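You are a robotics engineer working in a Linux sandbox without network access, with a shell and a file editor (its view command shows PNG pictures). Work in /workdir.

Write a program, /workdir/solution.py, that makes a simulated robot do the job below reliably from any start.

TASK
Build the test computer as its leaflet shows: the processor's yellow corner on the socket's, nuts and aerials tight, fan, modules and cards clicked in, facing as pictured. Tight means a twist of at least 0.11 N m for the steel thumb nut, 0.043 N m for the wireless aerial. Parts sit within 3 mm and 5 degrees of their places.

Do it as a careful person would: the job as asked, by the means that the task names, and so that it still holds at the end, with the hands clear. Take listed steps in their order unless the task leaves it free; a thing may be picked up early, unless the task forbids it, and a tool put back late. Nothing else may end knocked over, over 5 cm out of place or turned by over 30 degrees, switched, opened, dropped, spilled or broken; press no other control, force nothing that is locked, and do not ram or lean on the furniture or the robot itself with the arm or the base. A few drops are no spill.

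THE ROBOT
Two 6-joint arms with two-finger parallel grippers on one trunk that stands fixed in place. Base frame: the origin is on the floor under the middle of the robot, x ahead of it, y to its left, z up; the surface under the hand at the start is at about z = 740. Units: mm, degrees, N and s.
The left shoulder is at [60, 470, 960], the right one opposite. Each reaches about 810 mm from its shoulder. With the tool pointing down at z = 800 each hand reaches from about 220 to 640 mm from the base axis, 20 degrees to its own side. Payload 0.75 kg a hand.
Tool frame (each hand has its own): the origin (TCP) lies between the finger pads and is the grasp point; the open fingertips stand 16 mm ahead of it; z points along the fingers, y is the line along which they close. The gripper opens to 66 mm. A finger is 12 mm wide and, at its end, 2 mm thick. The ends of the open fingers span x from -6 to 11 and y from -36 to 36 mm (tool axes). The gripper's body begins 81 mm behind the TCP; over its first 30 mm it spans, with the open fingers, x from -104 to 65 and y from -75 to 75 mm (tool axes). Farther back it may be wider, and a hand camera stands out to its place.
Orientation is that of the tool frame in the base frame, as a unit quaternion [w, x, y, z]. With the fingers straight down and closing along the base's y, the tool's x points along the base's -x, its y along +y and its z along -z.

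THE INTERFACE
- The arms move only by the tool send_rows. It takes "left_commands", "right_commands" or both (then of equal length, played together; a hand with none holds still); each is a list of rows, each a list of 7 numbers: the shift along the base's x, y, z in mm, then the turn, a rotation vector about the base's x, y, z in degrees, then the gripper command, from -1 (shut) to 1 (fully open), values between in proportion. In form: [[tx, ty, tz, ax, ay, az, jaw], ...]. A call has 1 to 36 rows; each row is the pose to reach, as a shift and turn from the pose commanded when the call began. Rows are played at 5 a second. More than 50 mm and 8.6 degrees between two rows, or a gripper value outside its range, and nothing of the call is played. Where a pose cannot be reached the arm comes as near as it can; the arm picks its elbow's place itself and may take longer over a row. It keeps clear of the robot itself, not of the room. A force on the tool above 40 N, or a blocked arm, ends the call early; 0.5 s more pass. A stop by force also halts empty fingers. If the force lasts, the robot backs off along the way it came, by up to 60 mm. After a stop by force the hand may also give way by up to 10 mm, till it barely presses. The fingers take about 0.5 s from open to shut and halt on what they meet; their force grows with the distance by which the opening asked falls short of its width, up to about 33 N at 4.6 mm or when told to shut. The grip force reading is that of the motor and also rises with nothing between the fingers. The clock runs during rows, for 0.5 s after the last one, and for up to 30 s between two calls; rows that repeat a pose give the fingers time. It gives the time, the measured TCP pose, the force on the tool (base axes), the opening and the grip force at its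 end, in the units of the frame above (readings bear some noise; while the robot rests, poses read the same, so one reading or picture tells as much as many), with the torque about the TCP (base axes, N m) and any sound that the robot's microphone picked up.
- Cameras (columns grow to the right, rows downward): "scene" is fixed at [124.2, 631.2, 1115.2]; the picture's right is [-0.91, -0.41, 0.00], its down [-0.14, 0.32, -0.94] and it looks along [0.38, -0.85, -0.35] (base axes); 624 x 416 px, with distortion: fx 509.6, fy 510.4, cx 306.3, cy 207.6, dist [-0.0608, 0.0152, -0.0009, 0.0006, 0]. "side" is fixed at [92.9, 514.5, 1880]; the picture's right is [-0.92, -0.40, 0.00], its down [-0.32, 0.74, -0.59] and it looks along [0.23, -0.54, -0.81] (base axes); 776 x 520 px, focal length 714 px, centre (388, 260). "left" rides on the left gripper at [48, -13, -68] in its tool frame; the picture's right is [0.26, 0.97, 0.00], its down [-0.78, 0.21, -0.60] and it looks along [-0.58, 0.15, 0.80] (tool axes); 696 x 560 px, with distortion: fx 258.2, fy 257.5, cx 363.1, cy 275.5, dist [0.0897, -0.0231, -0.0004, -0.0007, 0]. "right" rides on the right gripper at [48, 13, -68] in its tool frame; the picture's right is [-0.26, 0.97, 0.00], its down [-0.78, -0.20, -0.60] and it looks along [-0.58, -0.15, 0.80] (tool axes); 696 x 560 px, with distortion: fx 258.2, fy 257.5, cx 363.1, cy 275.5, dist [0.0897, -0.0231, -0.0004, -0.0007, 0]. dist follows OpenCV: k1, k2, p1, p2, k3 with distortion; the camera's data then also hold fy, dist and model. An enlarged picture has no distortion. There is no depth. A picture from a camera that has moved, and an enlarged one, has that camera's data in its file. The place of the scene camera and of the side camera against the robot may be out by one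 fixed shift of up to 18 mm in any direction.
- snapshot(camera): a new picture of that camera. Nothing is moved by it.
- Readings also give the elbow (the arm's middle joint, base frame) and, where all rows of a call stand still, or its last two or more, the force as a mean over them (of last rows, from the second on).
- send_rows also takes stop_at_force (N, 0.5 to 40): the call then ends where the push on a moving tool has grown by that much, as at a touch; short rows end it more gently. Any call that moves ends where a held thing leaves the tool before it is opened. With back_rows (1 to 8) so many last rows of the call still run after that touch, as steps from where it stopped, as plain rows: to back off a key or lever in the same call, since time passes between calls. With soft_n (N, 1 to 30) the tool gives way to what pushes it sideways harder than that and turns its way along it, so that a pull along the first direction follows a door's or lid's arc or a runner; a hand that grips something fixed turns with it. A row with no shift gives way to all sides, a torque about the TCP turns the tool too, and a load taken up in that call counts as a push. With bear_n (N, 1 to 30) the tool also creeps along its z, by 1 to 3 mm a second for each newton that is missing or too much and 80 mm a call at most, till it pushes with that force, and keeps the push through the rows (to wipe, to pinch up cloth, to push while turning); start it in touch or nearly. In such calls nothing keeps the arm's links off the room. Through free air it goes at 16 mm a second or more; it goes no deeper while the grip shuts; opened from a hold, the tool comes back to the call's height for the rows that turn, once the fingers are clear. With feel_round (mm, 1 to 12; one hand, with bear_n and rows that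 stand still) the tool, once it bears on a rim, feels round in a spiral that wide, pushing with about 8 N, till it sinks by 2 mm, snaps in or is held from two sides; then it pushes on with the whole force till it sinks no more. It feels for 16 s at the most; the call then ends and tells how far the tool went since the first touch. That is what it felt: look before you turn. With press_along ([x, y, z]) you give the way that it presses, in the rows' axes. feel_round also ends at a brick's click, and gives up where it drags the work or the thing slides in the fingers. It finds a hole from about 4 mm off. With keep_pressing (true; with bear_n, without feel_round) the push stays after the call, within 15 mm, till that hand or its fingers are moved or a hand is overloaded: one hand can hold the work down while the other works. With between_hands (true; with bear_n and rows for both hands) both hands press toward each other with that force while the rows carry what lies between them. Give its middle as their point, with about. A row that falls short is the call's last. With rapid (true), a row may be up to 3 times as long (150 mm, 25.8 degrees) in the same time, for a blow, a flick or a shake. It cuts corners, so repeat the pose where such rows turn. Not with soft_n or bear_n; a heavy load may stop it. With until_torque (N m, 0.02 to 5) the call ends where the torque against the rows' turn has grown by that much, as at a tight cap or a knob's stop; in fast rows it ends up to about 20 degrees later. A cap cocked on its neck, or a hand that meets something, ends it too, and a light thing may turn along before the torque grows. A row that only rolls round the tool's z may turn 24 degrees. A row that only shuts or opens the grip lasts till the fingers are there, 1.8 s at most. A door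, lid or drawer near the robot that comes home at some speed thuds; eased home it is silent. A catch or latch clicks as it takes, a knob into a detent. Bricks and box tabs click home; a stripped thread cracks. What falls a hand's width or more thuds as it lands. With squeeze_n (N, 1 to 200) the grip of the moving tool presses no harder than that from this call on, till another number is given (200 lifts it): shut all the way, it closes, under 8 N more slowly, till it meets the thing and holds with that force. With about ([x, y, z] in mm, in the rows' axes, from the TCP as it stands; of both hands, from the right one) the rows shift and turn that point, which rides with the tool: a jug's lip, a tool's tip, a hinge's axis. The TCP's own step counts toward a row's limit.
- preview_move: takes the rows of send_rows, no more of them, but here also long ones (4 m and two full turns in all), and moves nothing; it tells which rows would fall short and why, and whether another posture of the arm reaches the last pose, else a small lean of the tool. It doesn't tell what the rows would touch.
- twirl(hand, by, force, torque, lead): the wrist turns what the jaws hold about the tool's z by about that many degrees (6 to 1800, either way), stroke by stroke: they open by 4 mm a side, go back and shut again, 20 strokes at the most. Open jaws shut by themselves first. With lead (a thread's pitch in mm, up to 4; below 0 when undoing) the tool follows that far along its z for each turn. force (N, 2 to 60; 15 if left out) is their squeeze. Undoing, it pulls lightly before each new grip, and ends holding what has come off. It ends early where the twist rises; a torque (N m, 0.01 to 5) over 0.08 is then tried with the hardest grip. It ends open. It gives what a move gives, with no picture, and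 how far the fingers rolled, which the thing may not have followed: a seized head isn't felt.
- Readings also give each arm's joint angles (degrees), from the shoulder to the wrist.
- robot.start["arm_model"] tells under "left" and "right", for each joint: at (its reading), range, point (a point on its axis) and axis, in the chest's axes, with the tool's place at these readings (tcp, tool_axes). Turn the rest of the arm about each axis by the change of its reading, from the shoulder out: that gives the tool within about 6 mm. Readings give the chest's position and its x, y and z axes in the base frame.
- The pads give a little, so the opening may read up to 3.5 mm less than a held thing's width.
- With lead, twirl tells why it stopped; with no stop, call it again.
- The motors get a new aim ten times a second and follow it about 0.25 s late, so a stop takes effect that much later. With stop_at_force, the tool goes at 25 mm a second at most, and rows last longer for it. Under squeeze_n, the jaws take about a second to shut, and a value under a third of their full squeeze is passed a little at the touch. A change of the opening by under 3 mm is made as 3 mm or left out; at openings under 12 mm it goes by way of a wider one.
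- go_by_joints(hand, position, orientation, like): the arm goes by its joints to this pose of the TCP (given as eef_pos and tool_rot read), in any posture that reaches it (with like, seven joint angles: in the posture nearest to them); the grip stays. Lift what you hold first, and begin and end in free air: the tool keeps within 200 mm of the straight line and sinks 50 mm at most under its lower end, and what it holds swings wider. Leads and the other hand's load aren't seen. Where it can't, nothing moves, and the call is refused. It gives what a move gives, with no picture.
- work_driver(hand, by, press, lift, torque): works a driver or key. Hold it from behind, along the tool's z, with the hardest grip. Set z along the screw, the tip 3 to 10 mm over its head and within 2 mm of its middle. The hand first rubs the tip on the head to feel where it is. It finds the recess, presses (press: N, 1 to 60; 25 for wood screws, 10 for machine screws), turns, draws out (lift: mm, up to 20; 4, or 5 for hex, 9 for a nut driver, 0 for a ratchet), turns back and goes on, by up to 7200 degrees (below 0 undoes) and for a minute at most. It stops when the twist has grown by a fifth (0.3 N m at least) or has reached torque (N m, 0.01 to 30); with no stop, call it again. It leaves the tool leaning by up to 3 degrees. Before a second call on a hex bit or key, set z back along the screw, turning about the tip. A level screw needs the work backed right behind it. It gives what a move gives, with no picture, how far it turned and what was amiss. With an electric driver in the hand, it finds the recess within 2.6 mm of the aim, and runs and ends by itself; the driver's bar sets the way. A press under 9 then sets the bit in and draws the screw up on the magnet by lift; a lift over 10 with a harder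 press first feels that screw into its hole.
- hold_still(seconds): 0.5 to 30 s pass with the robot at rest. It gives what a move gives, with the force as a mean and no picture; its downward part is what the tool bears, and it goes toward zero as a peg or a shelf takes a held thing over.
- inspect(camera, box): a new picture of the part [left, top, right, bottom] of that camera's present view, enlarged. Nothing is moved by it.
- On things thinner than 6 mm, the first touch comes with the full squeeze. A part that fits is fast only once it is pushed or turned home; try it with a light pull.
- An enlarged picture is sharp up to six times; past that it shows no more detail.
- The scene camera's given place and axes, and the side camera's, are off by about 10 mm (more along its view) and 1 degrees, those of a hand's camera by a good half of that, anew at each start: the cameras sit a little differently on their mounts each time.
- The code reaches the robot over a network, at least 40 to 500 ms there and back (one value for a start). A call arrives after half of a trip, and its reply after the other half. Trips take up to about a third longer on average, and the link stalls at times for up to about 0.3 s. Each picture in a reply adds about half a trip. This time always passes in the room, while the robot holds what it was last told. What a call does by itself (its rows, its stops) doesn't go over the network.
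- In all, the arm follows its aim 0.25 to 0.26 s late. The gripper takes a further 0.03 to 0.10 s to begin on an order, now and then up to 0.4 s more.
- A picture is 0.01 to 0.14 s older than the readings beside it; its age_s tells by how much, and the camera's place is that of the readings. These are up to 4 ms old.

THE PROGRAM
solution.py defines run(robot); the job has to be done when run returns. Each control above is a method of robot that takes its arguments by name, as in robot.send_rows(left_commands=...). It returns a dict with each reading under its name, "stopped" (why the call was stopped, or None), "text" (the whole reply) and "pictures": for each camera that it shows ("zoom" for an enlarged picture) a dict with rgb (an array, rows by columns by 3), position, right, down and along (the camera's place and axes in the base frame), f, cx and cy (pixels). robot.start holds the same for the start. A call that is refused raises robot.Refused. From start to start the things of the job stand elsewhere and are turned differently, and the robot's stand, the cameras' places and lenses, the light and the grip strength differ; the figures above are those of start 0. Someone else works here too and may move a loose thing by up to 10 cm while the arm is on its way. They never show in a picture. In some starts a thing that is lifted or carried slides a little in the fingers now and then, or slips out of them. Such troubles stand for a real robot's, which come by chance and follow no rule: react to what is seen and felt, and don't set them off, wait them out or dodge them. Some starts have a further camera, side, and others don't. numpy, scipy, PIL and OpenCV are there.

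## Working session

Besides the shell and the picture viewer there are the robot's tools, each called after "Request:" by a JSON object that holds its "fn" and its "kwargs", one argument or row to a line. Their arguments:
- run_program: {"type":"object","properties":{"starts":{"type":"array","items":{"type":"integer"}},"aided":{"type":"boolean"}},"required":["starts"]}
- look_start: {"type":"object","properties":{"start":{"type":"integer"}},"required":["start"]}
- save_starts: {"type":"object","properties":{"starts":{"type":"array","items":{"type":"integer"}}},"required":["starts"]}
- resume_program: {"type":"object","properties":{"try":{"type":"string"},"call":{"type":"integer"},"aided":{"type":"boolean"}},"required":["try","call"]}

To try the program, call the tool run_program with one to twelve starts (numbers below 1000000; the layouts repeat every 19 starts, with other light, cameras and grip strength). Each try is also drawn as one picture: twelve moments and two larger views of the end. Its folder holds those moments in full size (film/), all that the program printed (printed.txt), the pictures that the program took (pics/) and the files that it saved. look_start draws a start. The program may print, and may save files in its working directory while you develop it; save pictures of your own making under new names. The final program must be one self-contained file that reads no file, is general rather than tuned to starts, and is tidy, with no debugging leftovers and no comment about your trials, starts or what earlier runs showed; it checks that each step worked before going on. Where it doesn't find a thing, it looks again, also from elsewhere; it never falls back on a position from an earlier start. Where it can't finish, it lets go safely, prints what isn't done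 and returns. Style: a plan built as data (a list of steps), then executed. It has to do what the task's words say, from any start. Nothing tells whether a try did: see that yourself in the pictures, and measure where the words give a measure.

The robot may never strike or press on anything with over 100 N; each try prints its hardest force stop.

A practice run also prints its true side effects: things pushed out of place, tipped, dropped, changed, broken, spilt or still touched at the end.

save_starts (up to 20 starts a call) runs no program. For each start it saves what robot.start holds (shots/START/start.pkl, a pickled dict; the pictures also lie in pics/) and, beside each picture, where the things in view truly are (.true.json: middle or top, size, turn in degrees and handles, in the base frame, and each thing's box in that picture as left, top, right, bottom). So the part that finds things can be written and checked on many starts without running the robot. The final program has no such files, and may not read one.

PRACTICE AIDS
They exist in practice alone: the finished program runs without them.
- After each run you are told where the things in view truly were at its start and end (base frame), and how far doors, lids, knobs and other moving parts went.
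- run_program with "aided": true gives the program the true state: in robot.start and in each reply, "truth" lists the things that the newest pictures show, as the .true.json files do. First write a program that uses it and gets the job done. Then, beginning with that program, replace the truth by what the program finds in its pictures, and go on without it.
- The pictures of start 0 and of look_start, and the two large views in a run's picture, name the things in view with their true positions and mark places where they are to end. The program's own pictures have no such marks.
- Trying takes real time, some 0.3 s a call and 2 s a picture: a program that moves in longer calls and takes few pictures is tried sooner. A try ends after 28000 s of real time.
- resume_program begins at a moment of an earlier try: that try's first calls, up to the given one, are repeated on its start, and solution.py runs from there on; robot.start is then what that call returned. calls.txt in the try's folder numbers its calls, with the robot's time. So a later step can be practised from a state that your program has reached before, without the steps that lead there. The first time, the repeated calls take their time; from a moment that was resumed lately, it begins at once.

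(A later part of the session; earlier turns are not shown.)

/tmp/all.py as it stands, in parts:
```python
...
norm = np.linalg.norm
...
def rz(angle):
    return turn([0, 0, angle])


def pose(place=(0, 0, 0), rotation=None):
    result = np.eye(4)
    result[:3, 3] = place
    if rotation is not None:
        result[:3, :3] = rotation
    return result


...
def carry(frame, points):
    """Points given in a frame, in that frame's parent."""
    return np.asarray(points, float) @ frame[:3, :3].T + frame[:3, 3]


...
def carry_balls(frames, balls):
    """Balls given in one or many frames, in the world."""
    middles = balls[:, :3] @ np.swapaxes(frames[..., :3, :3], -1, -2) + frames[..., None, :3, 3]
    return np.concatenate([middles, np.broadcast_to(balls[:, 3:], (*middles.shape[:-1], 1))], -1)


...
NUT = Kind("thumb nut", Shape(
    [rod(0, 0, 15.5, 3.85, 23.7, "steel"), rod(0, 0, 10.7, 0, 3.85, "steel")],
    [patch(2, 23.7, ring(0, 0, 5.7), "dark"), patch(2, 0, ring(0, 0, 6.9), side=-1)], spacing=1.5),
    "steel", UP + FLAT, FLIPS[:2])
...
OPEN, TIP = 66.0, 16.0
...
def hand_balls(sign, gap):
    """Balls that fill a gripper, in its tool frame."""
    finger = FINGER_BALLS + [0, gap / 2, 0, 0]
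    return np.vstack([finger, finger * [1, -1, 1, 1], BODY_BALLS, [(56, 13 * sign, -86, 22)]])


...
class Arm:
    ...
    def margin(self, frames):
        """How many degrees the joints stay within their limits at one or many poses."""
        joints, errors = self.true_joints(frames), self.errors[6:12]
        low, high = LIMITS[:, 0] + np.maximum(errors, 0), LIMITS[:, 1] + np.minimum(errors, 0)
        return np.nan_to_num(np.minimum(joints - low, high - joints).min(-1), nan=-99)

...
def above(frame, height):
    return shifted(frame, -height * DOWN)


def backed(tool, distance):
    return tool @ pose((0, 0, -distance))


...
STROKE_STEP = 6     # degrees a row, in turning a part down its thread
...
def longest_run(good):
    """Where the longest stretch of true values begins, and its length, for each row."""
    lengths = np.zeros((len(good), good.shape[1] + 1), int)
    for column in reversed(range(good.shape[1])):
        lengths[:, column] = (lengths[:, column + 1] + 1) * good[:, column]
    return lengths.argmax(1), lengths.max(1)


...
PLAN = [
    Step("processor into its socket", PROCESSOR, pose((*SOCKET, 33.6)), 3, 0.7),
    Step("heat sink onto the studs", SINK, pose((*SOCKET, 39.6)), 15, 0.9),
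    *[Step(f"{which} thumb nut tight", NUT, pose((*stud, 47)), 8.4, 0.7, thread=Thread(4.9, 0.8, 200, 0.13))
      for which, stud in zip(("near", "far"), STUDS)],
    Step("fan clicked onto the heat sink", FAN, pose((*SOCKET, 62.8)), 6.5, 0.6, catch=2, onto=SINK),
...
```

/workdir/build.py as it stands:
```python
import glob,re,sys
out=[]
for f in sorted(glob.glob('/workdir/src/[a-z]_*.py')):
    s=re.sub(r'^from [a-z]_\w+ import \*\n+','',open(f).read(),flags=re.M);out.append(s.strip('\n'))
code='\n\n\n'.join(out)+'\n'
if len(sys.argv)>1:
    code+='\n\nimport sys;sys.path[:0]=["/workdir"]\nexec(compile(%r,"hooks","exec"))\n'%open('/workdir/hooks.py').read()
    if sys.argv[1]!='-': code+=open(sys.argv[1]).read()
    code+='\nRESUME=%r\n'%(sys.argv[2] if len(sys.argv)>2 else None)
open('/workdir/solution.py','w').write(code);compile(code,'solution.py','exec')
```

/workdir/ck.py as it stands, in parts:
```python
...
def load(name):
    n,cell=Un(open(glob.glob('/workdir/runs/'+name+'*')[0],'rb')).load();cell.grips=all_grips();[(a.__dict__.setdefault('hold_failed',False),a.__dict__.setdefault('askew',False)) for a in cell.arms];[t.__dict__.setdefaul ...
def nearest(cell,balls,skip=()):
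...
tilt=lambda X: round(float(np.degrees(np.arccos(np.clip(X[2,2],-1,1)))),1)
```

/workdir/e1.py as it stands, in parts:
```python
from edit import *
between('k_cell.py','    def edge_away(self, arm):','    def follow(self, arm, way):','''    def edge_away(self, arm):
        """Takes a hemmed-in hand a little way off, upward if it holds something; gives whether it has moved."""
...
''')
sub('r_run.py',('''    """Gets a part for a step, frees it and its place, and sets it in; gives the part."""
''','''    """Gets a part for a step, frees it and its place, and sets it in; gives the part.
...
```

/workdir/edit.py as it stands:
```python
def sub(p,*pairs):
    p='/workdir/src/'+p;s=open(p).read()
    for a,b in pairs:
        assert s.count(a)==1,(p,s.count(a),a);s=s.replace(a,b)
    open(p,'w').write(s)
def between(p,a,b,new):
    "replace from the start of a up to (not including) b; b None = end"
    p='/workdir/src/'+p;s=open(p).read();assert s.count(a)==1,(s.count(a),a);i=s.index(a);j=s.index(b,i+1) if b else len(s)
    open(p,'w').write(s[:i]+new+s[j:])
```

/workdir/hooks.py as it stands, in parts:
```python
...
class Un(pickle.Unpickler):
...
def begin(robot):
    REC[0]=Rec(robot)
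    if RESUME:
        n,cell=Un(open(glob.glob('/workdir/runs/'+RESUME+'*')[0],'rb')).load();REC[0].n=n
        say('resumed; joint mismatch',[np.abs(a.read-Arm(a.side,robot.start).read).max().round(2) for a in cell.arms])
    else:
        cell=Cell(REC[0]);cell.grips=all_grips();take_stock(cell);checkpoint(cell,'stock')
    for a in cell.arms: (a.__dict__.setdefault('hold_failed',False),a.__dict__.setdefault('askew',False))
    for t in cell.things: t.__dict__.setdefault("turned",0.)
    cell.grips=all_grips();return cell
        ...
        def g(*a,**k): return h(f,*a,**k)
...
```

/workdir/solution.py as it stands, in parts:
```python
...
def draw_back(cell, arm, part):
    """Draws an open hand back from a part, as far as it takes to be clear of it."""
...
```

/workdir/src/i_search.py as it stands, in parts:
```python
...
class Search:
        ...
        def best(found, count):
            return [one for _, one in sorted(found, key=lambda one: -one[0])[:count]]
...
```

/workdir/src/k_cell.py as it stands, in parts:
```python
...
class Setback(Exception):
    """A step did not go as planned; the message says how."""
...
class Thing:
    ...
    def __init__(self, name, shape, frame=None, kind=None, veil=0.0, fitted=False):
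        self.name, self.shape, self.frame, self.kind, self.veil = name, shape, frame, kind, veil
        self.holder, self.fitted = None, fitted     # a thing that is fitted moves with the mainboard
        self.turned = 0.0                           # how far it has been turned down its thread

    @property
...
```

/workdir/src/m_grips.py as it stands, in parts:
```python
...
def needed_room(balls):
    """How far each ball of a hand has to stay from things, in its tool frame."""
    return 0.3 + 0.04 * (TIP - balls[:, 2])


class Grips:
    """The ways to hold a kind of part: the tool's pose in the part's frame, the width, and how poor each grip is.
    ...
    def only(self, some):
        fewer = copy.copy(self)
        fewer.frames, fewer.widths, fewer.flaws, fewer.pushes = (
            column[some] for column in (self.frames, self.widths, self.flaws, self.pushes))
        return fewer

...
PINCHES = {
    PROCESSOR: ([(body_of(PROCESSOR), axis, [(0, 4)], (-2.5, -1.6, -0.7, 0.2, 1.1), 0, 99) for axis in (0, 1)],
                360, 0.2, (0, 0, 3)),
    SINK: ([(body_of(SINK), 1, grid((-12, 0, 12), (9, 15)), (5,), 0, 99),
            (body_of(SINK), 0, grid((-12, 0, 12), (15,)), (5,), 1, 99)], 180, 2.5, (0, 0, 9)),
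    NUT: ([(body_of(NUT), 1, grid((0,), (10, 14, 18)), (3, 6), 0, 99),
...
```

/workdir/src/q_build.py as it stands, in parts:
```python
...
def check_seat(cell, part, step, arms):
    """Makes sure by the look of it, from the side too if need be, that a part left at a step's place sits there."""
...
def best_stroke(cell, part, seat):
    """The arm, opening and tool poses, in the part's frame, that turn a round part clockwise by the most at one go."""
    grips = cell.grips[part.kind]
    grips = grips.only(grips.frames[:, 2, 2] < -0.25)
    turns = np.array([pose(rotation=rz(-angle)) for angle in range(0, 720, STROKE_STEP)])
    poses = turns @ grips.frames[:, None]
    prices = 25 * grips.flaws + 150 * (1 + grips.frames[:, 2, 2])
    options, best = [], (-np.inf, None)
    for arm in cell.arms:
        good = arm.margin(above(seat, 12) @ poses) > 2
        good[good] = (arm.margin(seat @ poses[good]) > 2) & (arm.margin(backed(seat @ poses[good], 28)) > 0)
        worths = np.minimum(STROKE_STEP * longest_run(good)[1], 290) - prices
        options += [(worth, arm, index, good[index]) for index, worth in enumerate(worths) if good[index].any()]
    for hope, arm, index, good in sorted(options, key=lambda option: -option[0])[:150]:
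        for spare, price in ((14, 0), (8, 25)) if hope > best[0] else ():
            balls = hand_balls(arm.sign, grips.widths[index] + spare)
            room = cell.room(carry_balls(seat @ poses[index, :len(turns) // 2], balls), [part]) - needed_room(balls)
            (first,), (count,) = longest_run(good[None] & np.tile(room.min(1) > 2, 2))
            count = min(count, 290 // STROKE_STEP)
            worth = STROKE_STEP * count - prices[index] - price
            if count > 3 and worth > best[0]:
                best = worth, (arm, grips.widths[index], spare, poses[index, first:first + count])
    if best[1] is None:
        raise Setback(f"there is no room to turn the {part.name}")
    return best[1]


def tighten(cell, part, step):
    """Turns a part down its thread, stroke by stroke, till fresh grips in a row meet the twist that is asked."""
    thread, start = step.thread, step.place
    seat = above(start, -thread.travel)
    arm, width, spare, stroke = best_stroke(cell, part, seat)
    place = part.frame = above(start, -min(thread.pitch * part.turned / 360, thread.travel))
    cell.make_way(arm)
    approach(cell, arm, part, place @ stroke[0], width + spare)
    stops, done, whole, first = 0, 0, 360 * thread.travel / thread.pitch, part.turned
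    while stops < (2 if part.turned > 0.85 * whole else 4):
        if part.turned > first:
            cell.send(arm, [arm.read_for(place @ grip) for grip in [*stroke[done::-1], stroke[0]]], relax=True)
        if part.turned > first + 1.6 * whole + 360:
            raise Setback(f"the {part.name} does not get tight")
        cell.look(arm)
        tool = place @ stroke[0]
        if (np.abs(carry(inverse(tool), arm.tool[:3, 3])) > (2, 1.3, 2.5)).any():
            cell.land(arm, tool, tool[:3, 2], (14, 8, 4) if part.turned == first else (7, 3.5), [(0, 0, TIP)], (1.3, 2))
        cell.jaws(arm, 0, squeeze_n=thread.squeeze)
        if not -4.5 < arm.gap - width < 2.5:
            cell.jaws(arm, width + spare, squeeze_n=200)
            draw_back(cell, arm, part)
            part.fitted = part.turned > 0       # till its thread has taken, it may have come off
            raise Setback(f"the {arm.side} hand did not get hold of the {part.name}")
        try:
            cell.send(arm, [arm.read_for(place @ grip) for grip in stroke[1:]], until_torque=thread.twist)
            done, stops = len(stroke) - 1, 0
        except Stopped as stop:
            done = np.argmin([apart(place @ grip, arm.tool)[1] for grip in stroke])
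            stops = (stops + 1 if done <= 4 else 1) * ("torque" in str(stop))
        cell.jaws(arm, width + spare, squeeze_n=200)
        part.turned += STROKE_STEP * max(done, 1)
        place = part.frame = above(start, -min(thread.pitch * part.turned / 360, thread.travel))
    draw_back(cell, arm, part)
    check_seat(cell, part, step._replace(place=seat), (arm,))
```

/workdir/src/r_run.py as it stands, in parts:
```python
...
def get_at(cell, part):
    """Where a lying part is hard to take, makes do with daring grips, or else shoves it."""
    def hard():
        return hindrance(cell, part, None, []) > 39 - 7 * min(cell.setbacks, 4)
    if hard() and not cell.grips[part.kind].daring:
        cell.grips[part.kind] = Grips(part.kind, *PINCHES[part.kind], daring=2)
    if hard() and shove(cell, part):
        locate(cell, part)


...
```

```bash
cd /workdir; sed -n 88,147p src/m_grips.py; ls runs/052_start70/ | head -40; cat > t_.py <<'E'
from ck import *
for nm in ('052_start70/ck_0769','047_start32/ck_*done2','047_start33/ck_*done2'):
    cell=load(nm)
    step=PLAN[3];seat=above(step.place,-step.thread.travel)
    part=[t for t in cell.things if t.kind is NUT][-1] if 'done' in nm else min([t for t in cell.things if t.kind is NUT],key=lambda t:norm(t.frame[:3,3]-seat[:3,3]))
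    if 'done' in nm: part=[t for t in cell.things if t.kind is NUT and not t.fitted][0]
    for daring in (0,2):
        grips=Grips(NUT,*PINCHES[NUT],daring=daring);grips=grips.only(grips.frames[:,2,2]<-.1)
        turns=np.array([pose(rotation=rz(-a)) for a in range(0,720,STROKE_STEP)]);poses=turns@grips.frames[:,None]
        for arm in cell.arms:
          for m in (2,1,0):
            good=(arm.margin(above(seat,12)@poses)>m)&(arm.margin(seat@poses)>m)
            good2=good&(arm.margin(backed(seat@poses,28))>0)
            good3=(arm.margin(above(seat,5)@poses)>m)&(arm.margin(seat@poses)>m)
            out={}
            for i in np.nonzero(good3.any(1))[0]:
                balls=hand_balls(arm.sign,grips.widths[i]+8)
                room=cell.room(carry_balls(seat@poses[i,:60],balls),[part])-needed_room(balls);ok=np.tile(room.min(1)>2,2)
                t=round(180-tilt(grips.frames[i]));r=[int(longest_run((g[i]&ok)[None])[1][0])*6 for g in(good2,good,good3)]+[int(longest_run((good3[i])[None])[1][0])*6]
                out[t]=np.maximum(out.get(t,0),r)
            if out: print(nm,daring,arm.side,m,{k:v.tolist() for k,v in sorted(out.items())})
E
./py t_.py
```

```text
# For each kind: where it can be pinched, the turn after which it is alike, its weight, and the middle of that.
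PINCHES = {
    PROCESSOR: ([(body_of(PROCESSOR), axis, [(0, 4)], (-2.5, -1.6, -0.7, 0.2, 1.1), 0, 99) for axis in (0, 1)],
                360, 0.2, (0, 0, 3)),
    SINK: ([(body_of(SINK), 1, grid((-12, 0, 12), (9, 15)), (5,), 0, 99),
            (body_of(SINK), 0, grid((-12, 0, 12), (15,)), (5,), 1, 99)], 180, 2.5, (0, 0, 9)),
    NUT: ([(body_of(NUT), 1, grid((0,), (10, 14, 18)), (3, 6), 0, 99),
           (box(0, 0, 11, 11, 0, 23.7)[0], 2, [(0, 0)], (3,), 2, 99)], 15, 0.3, (0, 0, 13)),
    FAN: ([(body_of(FAN), 1, grid((-12, 0, 12), (8,)), (3, 5.5), 0, 99)], 90, 0.4, (0, 0, 7)),
    AERIAL: ([(body_of(AERIAL), 1, grid((0,), (50, 70, 90)), (7,), 0.5, 99),
              (box(0, 0, 14, 14, 0, 34)[0] + np.eye(7)[6], 1, grid((0,), (14, 26)), (7,), 0, 99)], 15, 0.2, (0, 0, 45)),
    MEMORY: card_pinches(MEMORY, 180, 0.3, (-56, -38, -18, 0, 18, 38, 56),
                         (box(0, 0, 126, 5, 0, 36)[0], 2, grid((-45, -22, 0, 22, 45), (0,)), (2.5,), 2, -1)),
    YELLOW: card_pinches(YELLOW, 180, 0.3, (-16, 0, 16),
                         (body_of(YELLOW), 0, grid((0,), (16, 24, 32)), (2, 5), 0.5, -1),
                         (box(0, 0, 49, 14, 0, 40)[0], 2, [(0, 0)], (4.5,), 3, -1)),
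    ORANGE: card_pinches(ORANGE, 180, 0.2, (-5, 0, 5),
                         (body_of(ORANGE), 0, grid((0,), (20, 29, 38)), (1.5, 3.5), 0.5, -1),
                         (box(0, 0, 22, 9, 0, 46)[0], 2, [(0, 0)], (3,), 3, -1)),
    GRAPHICS: card_pinches(GRAPHICS, 360, 1.5, (-60, -40, -20, 0, 20, 40, 60),
                           (body_of(GRAPHICS), 2, grid((-64, -52, 52, 64), (0,)), (4, 7), 1, -1)),
    SOUND: card_pinches(SOUND, 360, 0.3, (-24, -10, 0, 10, 24),
                        (box(0, 0, 70, 9, 6, 50)[0], 2, grid((-24, 24), (0,)), (3,), 1, -1))}


def all_grips():
    return {kind: Grips(kind, *pinches) for kind, pinches in PINCHES.items()}


def reach_costs(arm, place, grips):
    """How awkward each grip on a part at a place is for an arm to reach and lift, and its tool poses."""
    tools = place @ grips.alike[:, None] @ grips.frames
    costs = np.full(tools.shape[:2], np.inf)
    some = tools[..., 2, 2] < 0.1
    margin = np.minimum(arm.margin(tools[some]), arm.margin(pose((0, 0, LIFT)) @ tools[some])) + 1.2 * grips.taken(some)
    cost = 3 * np.exp(-np.abs(margin) / 5) + 2.5 * (1 + tools[some][:, 2, 2])
    costs[some] = np.where(margin > 1.5 - grips.daring, cost, np.inf)
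    return costs, tools


def hold_costs(cell, arm, part, place, grips):
    """For each grip, how awkward it is for an arm on a part at a place, with the best tool pose and opening for it."""
    reach, tools = reach_costs(arm, place, grips)
    costs, gaps = np.full(reach.shape, np.inf), np.zeros(reach.shape)
    hopeful, body = np.isfinite(reach), np.vstack([BODY_BALLS, BODY_BALLS - [0, 0, 20, 0]])
    hopeful[hopeful] = cell.room(carry_balls(tools[hopeful], body), [part]).min(1) > 0
    for spare, price in ((20, 0), (11, 0.7), (6, 2)):
        for width in np.unique(grips.widths):
            some = hopeful & (grips.widths == width) & (costs > price + 1)
            if not some.any():
                continue
            gap = min(width + spare, OPEN)
            balls = np.vstack([hand_balls(arm.sign, gap), hand_balls(arm.sign, width)[:2 * len(FINGER_BALLS)]])
            slack = (cell.room(carry_balls(tools[some], balls), [part]) - needed_room(balls)).min(1) + grips.taken(some)
            cost = np.where(slack > -2.5 - grips.daring, price + 3 * np.exp(-slack / 2) + 12 * (slack < 0), np.inf)
            gaps[some] = np.where(cost < costs[some], gap, gaps[some])
            costs[some] = np.minimum(costs[some], cost)
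    costs += reach
    best = costs.argmin(0), np.arange(len(grips.frames))
    return costs[best], tools[best], gaps[best]
calls.txt
ck_0081_stock.pkl
ck_0191_held_processor.pkl
ck_0213_done0.pkl
ck_0247_held_heat_sink.pkl
ck_0281_done1.pkl
ck_0329_held_thumb_nut.pkl
ck_0359_loose_thumb_nut.pkl
ck_0592_done2.pkl
ck_0729_held_thumb_nut.pkl
ck_0769_loose_thumb_nut.pkl
ck_2758_loose_thumb_nut.pkl
ck_5181_failed3.pkl
ck_5181_loose_thumb_nut.pkl
ck_5212_held_fan.pkl
ck_5282_held_fan.pkl
ck_5322_done4.pkl
ck_5373_held_memory_stick.pkl
ck_5396_done5.pkl
ck_5420_held_memory_stick.pkl
ck_5441_done6.pkl
ck_5461_held_orange_module.pkl
ck_5485_done7.pkl
ck_5549_held_yellow_module.pkl
ck_5644_done8.pkl
ck_5667_held_graphics_card.pkl
ck_5695_done9.pkl
ck_5715_held_sound_card.pkl
ck_5741_done10.pkl
ck_5792_held_aerial.pkl
ck_5820_loose_aerial.pkl
ck_5889_done11.pkl
ck_5908_held_aerial.pkl
ck_5930_loose_aerial.pkl
ck_5975_done12.pkl
dbg
film
film.png
log.txt
moves.txt
052_start70/ck_0769 0 right 2 {40: [30, 30, 30, 30], 50: [6, 6, 6, 24], 60: [0, 0, 0, 18], 70: [0, 0, 0, 24], 80: [0, 0, 0, 18]}
052_start70/ck_0769 0 right 1 {40: [36, 36, 36, 36], 50: [6, 6, 6, 60], 60: [0, 0, 0, 24], 70: [0, 0, 0, 30], 80: [0, 0, 0, 18]}
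052_start70/ck_0769 0 right 0 {40: [42, 42, 42, 42], 50: [6, 18, 18, 66], 60: [0, 0, 0, 24], 70: [0, 0, 0, 30], 80: [0, 0, 0, 24]}
052_start70/ck_0769 2 left 0 {56: [0, 0, 0, 6], 64: [0, 0, 0, 6], 68: [0, 0, 0, 6]}
052_start70/ck_0769 2 right 2 {36: [6, 6, 6, 6], 40: [36, 36, 36, 36], 44: [54, 54, 54, 54], 48: [48, 48, 48, 60], 52: [0, 0, 0, 24], 56: [0, 0, 0, 18], 60: [0, 0, 0, 18], 64: [0, 0, 0, 24], 68: [0, 0, 0, 30], 72: [0, 0, 0, 24], 76: [0, 0, 0, 24], 80: [0, 0, 0, 18], 84: [0, 0, 0, 6]}
052_start70/ck_0769 2 right 1 {36: [6, 6, 6, 6], 40: [42, 42, 42, 42], 44: [54, 54, 54, 54], 48: [48, 48, 48, 60], 52: [0, 0, 0, 24], 56: [0, 0, 0, 24], 60: [0, 0, 0, 24], 64: [0, 0, 0, 24], 68: [0, 0, 0, 30], 72: [0, 0, 0, 30], 76: [0, 0, 0, 24], 80: [0, 0, 0, 18], 84: [0, 0, 0, 12]}
052_start70/ck_0769 2 right 0 {36: [18, 18, 18, 18], 40: [42, 42, 42, 42], 44: [54, 54, 54, 54], 48: [48, 48, 48, 66], 52: [0, 0, 0, 30], 56: [0, 0, 0, 24], 60: [0, 0, 0, 24], 64: [0, 0, 0, 30], 68: [0, 0, 0, 36], 72: [0, 0, 0, 30], 76: [0, 0, 0, 24], 80: [0, 0, 0, 24], 84: [0, 0, 0, 18]}
047_start32/ck_*done2 0 right 2 {40: [42, 42, 42, 42], 50: [0, 0, 0, 30], 60: [0, 0, 0, 18], 70: [0, 0, 0, 30], 80: [0, 0, 0, 18]}
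047_start32/ck_*done2 0 right 1 {40: [42, 42, 42, 42], 50: [0, 6, 6, 30], 60: [0, 0, 0, 24], 70: [0, 0, 0, 30], 80: [0, 0, 0, 18]}
047_start32/ck_*done2 0 right 0 {40: [54, 54, 54, 54], 50: [0, 6, 6, 66], 60: [0, 0, 0, 30], 70: [0, 0, 0, 30], 80: [0, 0, 0, 24]}
047_start32/ck_*done2 2 left 0 {56: [0, 0, 0, 18], 60: [0, 0, 0, 6], 64: [0, 0, 0, 6], 68: [0, 0, 0, 6], 72: [0, 0, 0, 6]}
047_start32/ck_*done2 2 right 2 {36: [18, 18, 18, 18], 40: [42, 42, 42, 42], 44: [54, 54, 54, 54], 48: [48, 48, 48, 66], 52: [0, 0, 0, 24], 56: [0, 0, 0, 18], 60: [0, 0, 0, 18], 64: [0, 0, 0, 24], 68: [0, 0, 0, 30], 72: [0, 0, 0, 30], 76: [0, 0, 0, 24], 80: [0, 0, 0, 18], 84: [0, 0, 0, 12]}
047_start32/ck_*done2 2 right 1 {36: [30, 30, 30, 30], 40: [48, 48, 48, 48], 44: [60, 60, 60, 60], 48: [48, 48, 48, 66], 52: [0, 0, 0, 24], 56: [0, 0, 0, 24], 60: [0, 0, 0, 24], 64: [0, 0, 0, 30], 68: [0, 0, 0, 30], 72: [0, 0, 0, 30], 76: [0, 0, 0, 24], 80: [0, 0, 0, 18], 84: [0, 0, 0, 12]}
047_start32/ck_*done2 2 right 0 {36: [30, 30, 30, 30], 40: [54, 54, 54, 54], 44: [66, 66, 66, 66], 48: [48, 48, 48, 66], 52: [6, 6, 6, 30], 56: [0, 0, 0, 30], 60: [0, 0, 0, 30], 64: [0, 0, 0, 30], 68: [0, 0, 0, 36], 72: [0, 0, 0, 30], 76: [0, 0, 0, 30], 80: [0, 0, 0, 24], 84: [0, 0, 0, 18]}
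047_start33/ck_*done2 0 left 2 {40: [6, 6, 6, 6], 50: [12, 18, 18, 48], 60: [0, 0, 0, 18], 70: [0, 0, 0, 24], 80: [0, 0, 0, 12]}
047_start33/ck_*done2 0 left 1 {40: [12, 12, 12, 12], 50: [12, 18, 18, 54], 60: [0, 0, 0, 18], 70: [0, 0, 0, 30], 80: [0, 0, 0, 18]}
047_start33/ck_*done2 0 left 0 {40: [24, 24, 24, 24], 50: [12, 18, 18, 60], 60: [0, 0, 0, 24], 70: [0, 0, 0, 30], 80: [0, 0, 0, 18]}
047_start33/ck_*done2 0 right 2 {30: [60, 60, 60, 60], 40: [84, 84, 84, 84], 50: [18, 18, 18, 36], 60: [0, 0, 0, 36], 70: [0, 0, 0, 36], 80: [0, 0, 0, 30]}
047_start33/ck_*done2 0 right 1 {30: [60, 60, 60, 60], 40: [84, 84, 84, 84], 50: [18, 18, 18, 36], 60: [0, 0, 0, 36], 70: [0, 0, 0, 42], 80: [0, 0, 0, 30]}
047_start33/ck_*done2 0 right 0 {30: [60, 60, 60, 60], 40: [84, 84, 84, 84], 50: [18, 18, 18, 36], 60: [0, 0, 0, 42], 70: [0, 0, 0, 42], 80: [0, 0, 0, 36]}
047_start33/ck_*done2 2 left 2 {40: [12, 12, 12, 12], 44: [36, 36, 36, 36], 48: [48, 48, 48, 48], 52: [6, 12, 12, 24], 56: [0, 0, 0, 18], 60: [0, 0, 0, 18], 64: [0, 0, 0, 18], 68: [0, 0, 0, 24], 72: [0, 0, 0, 24], 76: [0, 0, 0, 18], 80: [0, 0, 0, 12], 84: [0, 0, 0, 6]}
047_start33/ck_*done2 2 left 1 {40: [18, 18, 18, 18], 44: [42, 42, 42, 42], 48: [48, 48, 48, 54], 52: [6, 12, 12, 24], 56: [0, 0, 0, 18], 60: [0, 0, 0, 24], 64: [0, 0, 0, 18], 68: [0, 0, 0, 30], 72: [0, 0, 0, 24], 76: [0, 0, 0, 24], 80: [0, 0, 0, 18], 84: [0, 0, 0, 12]}
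047_start33/ck_*done2 2 left 0 {40: [24, 24, 24, 24], 44: [48, 48, 48, 48], 48: [48, 48, 48, 54], 52: [6, 12, 12, 60], 56: [0, 0, 0, 24], 60: [0, 0, 0, 24], 64: [0, 0, 0, 24], 68: [0, 0, 0, 30], 72: [0, 0, 0, 24], 76: [0, 0, 0, 24], 80: [0, 0, 0, 18], 84: [0, 0, 0, 12]}
047_start33/ck_*done2 2 right 2 {28: [48, 48, 48, 48], 32: [66, 66, 66, 66], 36: [78, 78, 78, 78], 40: [84, 84, 84, 84], 44: [90, 90, 90, 90], 48: [36, 36, 36, 36], 52: [18, 18, 18, 36], 56: [12, 12, 12, 36], 60: [6, 6, 6, 36], 64: [0, 0, 0, 42], 68: [0, 0, 0, 42], 72: [0, 0, 0, 36], 76: [0, 0, 0, 36], 80: [0, 0, 0, 30], 84: [0, 0, 0, 24]}
047_start33/ck_*done2 2 right 1 {24: [6, 6, 6, 6], 28: [48, 48, 48, 48], 32: [72, 72, 72, 72], 36: [84, 84, 84, 84], 40: [84, 84, 84, 84], 44: [96, 96, 96, 96], 48: [36, 36, 36, 42], 52: [18, 18, 18, 36], 56: [12, 12, 12, 36], 60: [6, 6, 6, 36], 64: [0, 0, 0, 42], 68: [0, 0, 0, 42], 72: [0, 0, 0, 42], 76: [0, 0, 0, 36], 80: [0, 0, 0, 30], 84: [0, 0, 0, 30]}
047_start33/ck_*done2 2 right 0 {24: [6, 6, 6, 6], 28: [54, 54, 54, 54], 32: [72, 72, 72, 72], 36: [84, 84, 84, 84], 40: [90, 90, 90, 90], 44: [96, 96, 96, 96], 48: [36, 42, 42, 42], 52: [18, 18, 18, 36], 56: [12, 12, 12, 36], 60: [6, 6, 6, 42], 64: [0, 0, 0, 42], 68: [0, 0, 0, 42], 72: [0, 0, 0, 42], 76: [0, 0, 0, 36], 80: [0, 0, 0, 36], 84: [0, 0, 0, 30]}
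```

```bash
cd /workdir; cat > e_.py <<'E'
from edit import *
sub('m_grips.py',('''def reach_costs(arm''','''def dare(cell, kind):
    """Makes do with daring grips on a kind of part from now on; gives whether that is new."""
    new = not cell.grips[kind].daring
    if new:
        cell.grips[kind] = Grips(kind, *PINCHES[kind], daring=2)
    return new


def reach_costs(arm'''))
sub('r_run.py',('''    if hard() and not cell.grips[part.kind].daring:
        cell.grips[part.kind] = Grips(part.kind, *PINCHES[part.kind], daring=2)
''','''    if hard():
        dare(cell, part.kind)
'''))
sub('k_cell.py',('''        self.turned = 0.0                           # how far it has been turned down its thread
''','''        self.turned, self.firmness = 0.0, 0         # how far it is down its thread, and how often that has held
'''))
sub('q_build.py',('''    options, best = [], (-np.inf, None)
    for arm in cell.arms:
        good = arm.margin(above(seat, 12) @ poses) > 2
        good[good] = (arm.margin(seat @ poses[good]) > 2) & (arm.margin(backed(seat @ poses[good], 28)) > 0)
''','''    options, best, least = [], (-np.inf, None), 2 - 0.5 * min(cell.setbacks, 3)
    for arm in cell.arms:
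        good = arm.margin(above(seat, 12) @ poses) > least
        good[good] = (arm.margin(seat @ poses[good]) > least) & (arm.margin(backed(seat @ poses[good], 28)) > 0)
'''),('''np.tile(room.min(1) > 2, 2))''','''np.tile(room.min(1) > least, 2))'''),
('''    if best[1] is None:
        raise Setback(f"there is no room to turn''','''    if (best[1] is None or STROKE_STEP * len(best[1][-1]) < 66) and dare(cell, part.kind):
        return best_stroke(cell, part, seat)
    if best[1] is None:
        raise Setback(f"there is no room to turn'''),
('''    """Turns a part down its thread, stroke by stroke, till fresh grips in a row meet the twist that is asked."""
''','''    """Turns a part down its thread, stroke by stroke, till fresh grips meet the twist that is asked.

    The sooner that happens, the more often it has to; a stroke that stops at once after another counts twice.
    """
'''),
('''    stops, done, whole, first = 0, 0, 360 * thread.travel / thread.pitch, part.turned
    while stops < (2 if part.turned > 0.85 * whole else 4):
''','''    stopped, done, whole, first = False, 0, 360 * thread.travel / thread.pitch, part.turned
    while part.firmness < (7 if part.turned < 0.85 * whole else 3 if part.turned < 1.5 * whole else 1):
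'''),
('''            done, stops = len(stroke) - 1, 0
''','''            done, stopped = len(stroke) - 1, False
            part.firmness *= part.turned > 0.85 * whole
'''),
('''            stops = (stops + 1 if done <= 4 else 1) * ("torque" in str(stop))
''','''            again, stopped = stopped and done <= 4, "torque" in str(stop)
            part.firmness += stopped * (1 + again)
'''))
E
./py e_.py; sed -i 's/for t in cell.things: t.__dict__.setdefault("turned",0.)/for t in cell.things: t.__dict__.setdefault("turned",0.);t.__dict__.setdefault("firmness",0)/' hooks.py; sed -i 's/\[t.__dict__.setdefault("turned",0.) for t in cell.things\]/[(t.__dict__.setdefault("turned",0.),t.__dict__.setdefault("firmness",0)) for t in cell.things]/' ck.py
cat > t_.py <<'E'
from ck import *
import time
for nm in ('052_start70/ck_0769','052_start70/ck_2758','052_start70/ck_5181_loose','052_start61/ck_*loose_thumb'):
    cell=load(nm)
    step=PLAN[3];seat=above(step.place,-step.thread.travel)
    part=min([t for t in cell.things if t.kind is NUT],key=lambda t:norm(t.frame[:3,3]-seat[:3,3]))
    for sb in (0,1,3):
        cell.setbacks=sb;t0=time.time();r=best_stroke(cell,part,seat);print(nm,sb,r[0].side,r[1:3],len(r[3])*6,180-tilt(r[3][0]),r[3][0][:3,3],carry(r[3][0],[3.5,0,TIP]),f'{time.time()-t0:.1f}')
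E
./py t_.py; sed -n '/^def tighten/,$p' src/q_build.py
```

```text
052_start70/ck_0769 0 right (np.float64(15.5), 14) 54 44.0 [-3.95 -6.84 31.22] [ 0.35  0.6  17.28] 1.0
052_start70/ck_0769 1 right (np.float64(15.5), 14) 54 44.0 [-3.26 -5.64 29.78] [ 1.04  1.8  15.84] 0.4
052_start70/ck_0769 3 right (np.float64(15.5), 14) 54 44.0 [-3.95 -6.84 27.22] [ 0.35  0.6  13.28] 0.4
052_start70/ck_2758 0 right (np.float64(15.5), 14) 42 44.0 [-3.83 -5.27 29.78] [ 1.22  1.69 15.84] 1.5
052_start70/ck_2758 1 right (np.float64(15.5), 14) 48 44.0 [-3.95 -6.84 31.22] [ 0.35  0.6  17.28] 0.7
052_start70/ck_2758 3 right (np.float64(15.5), 14) 48 44.0 [-3.95 -6.84 27.22] [ 0.35  0.6  13.28] 0.5
052_start70/ck_5181_loose 0 right (np.float64(15.5), 14) 42 44.0 [-3.83 -5.27 29.78] [ 1.22  1.69 15.84] 5.3
052_start70/ck_5181_loose 1 right (np.float64(15.5), 14) 48 44.0 [-3.95 -6.84 31.22] [ 0.35  0.6  17.28] 0.5
052_start70/ck_5181_loose 3 right (np.float64(15.5), 14) 48 44.0 [-3.95 -6.84 27.22] [ 0.35  0.6  13.28] 0.4
052_start61/ck_*loose_thumb 0 left (np.float64(15.5), 14) 108 30.0 [-3.45 -0.36 27.01] [ 1.49  0.16 11.4 ] 0.1
052_start61/ck_*loose_thumb 1 left (np.float64(15.5), 14) 114 30.0 [-3.39 -0.72 31.01] [ 1.47  0.31 15.4 ] 0.1
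052_start61/ck_*loose_thumb 3 left (np.float64(15.5), 14) 120 30.0 [-3.39 -0.72 27.01] [ 1.47  0.31 11.4 ] 0.1
def tighten(cell, part, step):
    """Turns a part down its thread, stroke by stroke, till fresh grips meet the twist that is asked.

    The sooner that happens, the more often it has to; a stroke that stops at once after another counts twice.
    """
    thread, start = step.thread, step.place
    seat = above(start, -thread.travel)
    arm, width, spare, stroke = best_stroke(cell, part, seat)
    place = part.frame = above(start, -min(thread.pitch * part.turned / 360, thread.travel))
    cell.make_way(arm)
    approach(cell, arm, part, place @ stroke[0], width + spare)
    stopped, done, whole, first = False, 0, 360 * thread.travel / thread.pitch, part.turned
    while part.firmness < (7 if part.turned < 0.85 * whole else 3 if part.turned < 1.5 * whole else 1):
        if part.turned > first:
            cell.send(arm, [arm.read_for(place @ grip) for grip in [*stroke[done::-1], stroke[0]]], relax=True)
        if part.turned > first + 1.6 * whole + 360:
            raise Setback(f"the {part.name} does not get tight")
        cell.look(arm)
        tool = place @ stroke[0]
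        if (np.abs(carry(inverse(tool), arm.tool[:3, 3])) > (2, 1.3, 2.5)).any():
            cell.land(arm, tool, tool[:3, 2], (14, 8, 4) if part.turned == first else (7, 3.5), [(0, 0, TIP)], (1.3, 2))
        cell.jaws(arm, 0, squeeze_n=thread.squeeze)
        if not -4.5 < arm.gap - width < 2.5:
            cell.jaws(arm, width + spare, squeeze_n=200)
            draw_back(cell, arm, part)
            part.fitted = part.turned > 0       # till its thread has taken, it may have come off
            raise Setback(f"the {arm.side} hand did not get hold of the {part.name}")
        try:
            cell.send(arm, [arm.read_for(place @ grip) for grip in stroke[1:]], until_torque=thread.twist)
            done, stopped = len(stroke) - 1, False
            part.firmness *= part.turned > 0.85 * whole
        except Stopped as stop:
            done = np.argmin([apart(place @ grip, arm.tool)[1] for grip in stroke])
            again, stopped = stopped and done <= 4, "torque" in str(stop)
            part.firmness += stopped * (1 + again)
        cell.jaws(arm, width + spare, squeeze_n=200)
        part.turned += STROKE_STEP * max(done, 1)
        place = part.frame = above(start, -min(thread.pitch * part.turned / 360, thread.travel))
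    draw_back(cell, arm, part)
    check_seat(cell, part, step._replace(place=seat), (arm,))
```

```bash
cd /workdir; cat > e_.py <<'E'
from edit import *
sub('q_build.py',('''    draw_back(cell, arm, part)
    check_seat(cell, part, step._replace''','''    part.firmness = 0
    draw_back(cell, arm, part)
    check_seat(cell, part, step._replace'''))
E
./py e_.py; ./py build.py; ./py lint.py; cp solution.py clean_2.py; cp -r src bak_src_13; echo 'def run(robot): dev_run(robot,quick=0)' > exp.py; ./py build.py exp.py; free -m
```

```text
unused top ['run']
attrs never read []
undefined in tighten ['stop']
undefined in carry_out ['trouble']
undefined in run ['trouble']
unused in _add_box ['faces']
unused in _add_mark ['edges']
unused in outline ['eye']
long []
no doc ['__init__', '_add_box', '_add_rod', '_add_mark', '__init__', '__init__', '__init__', '__init__', '__init__', '__init__']
               total        used        free      shared  buff/cache   available
Mem:            3984         412        3315          13         520        3572
Swap:              0           0           0
```

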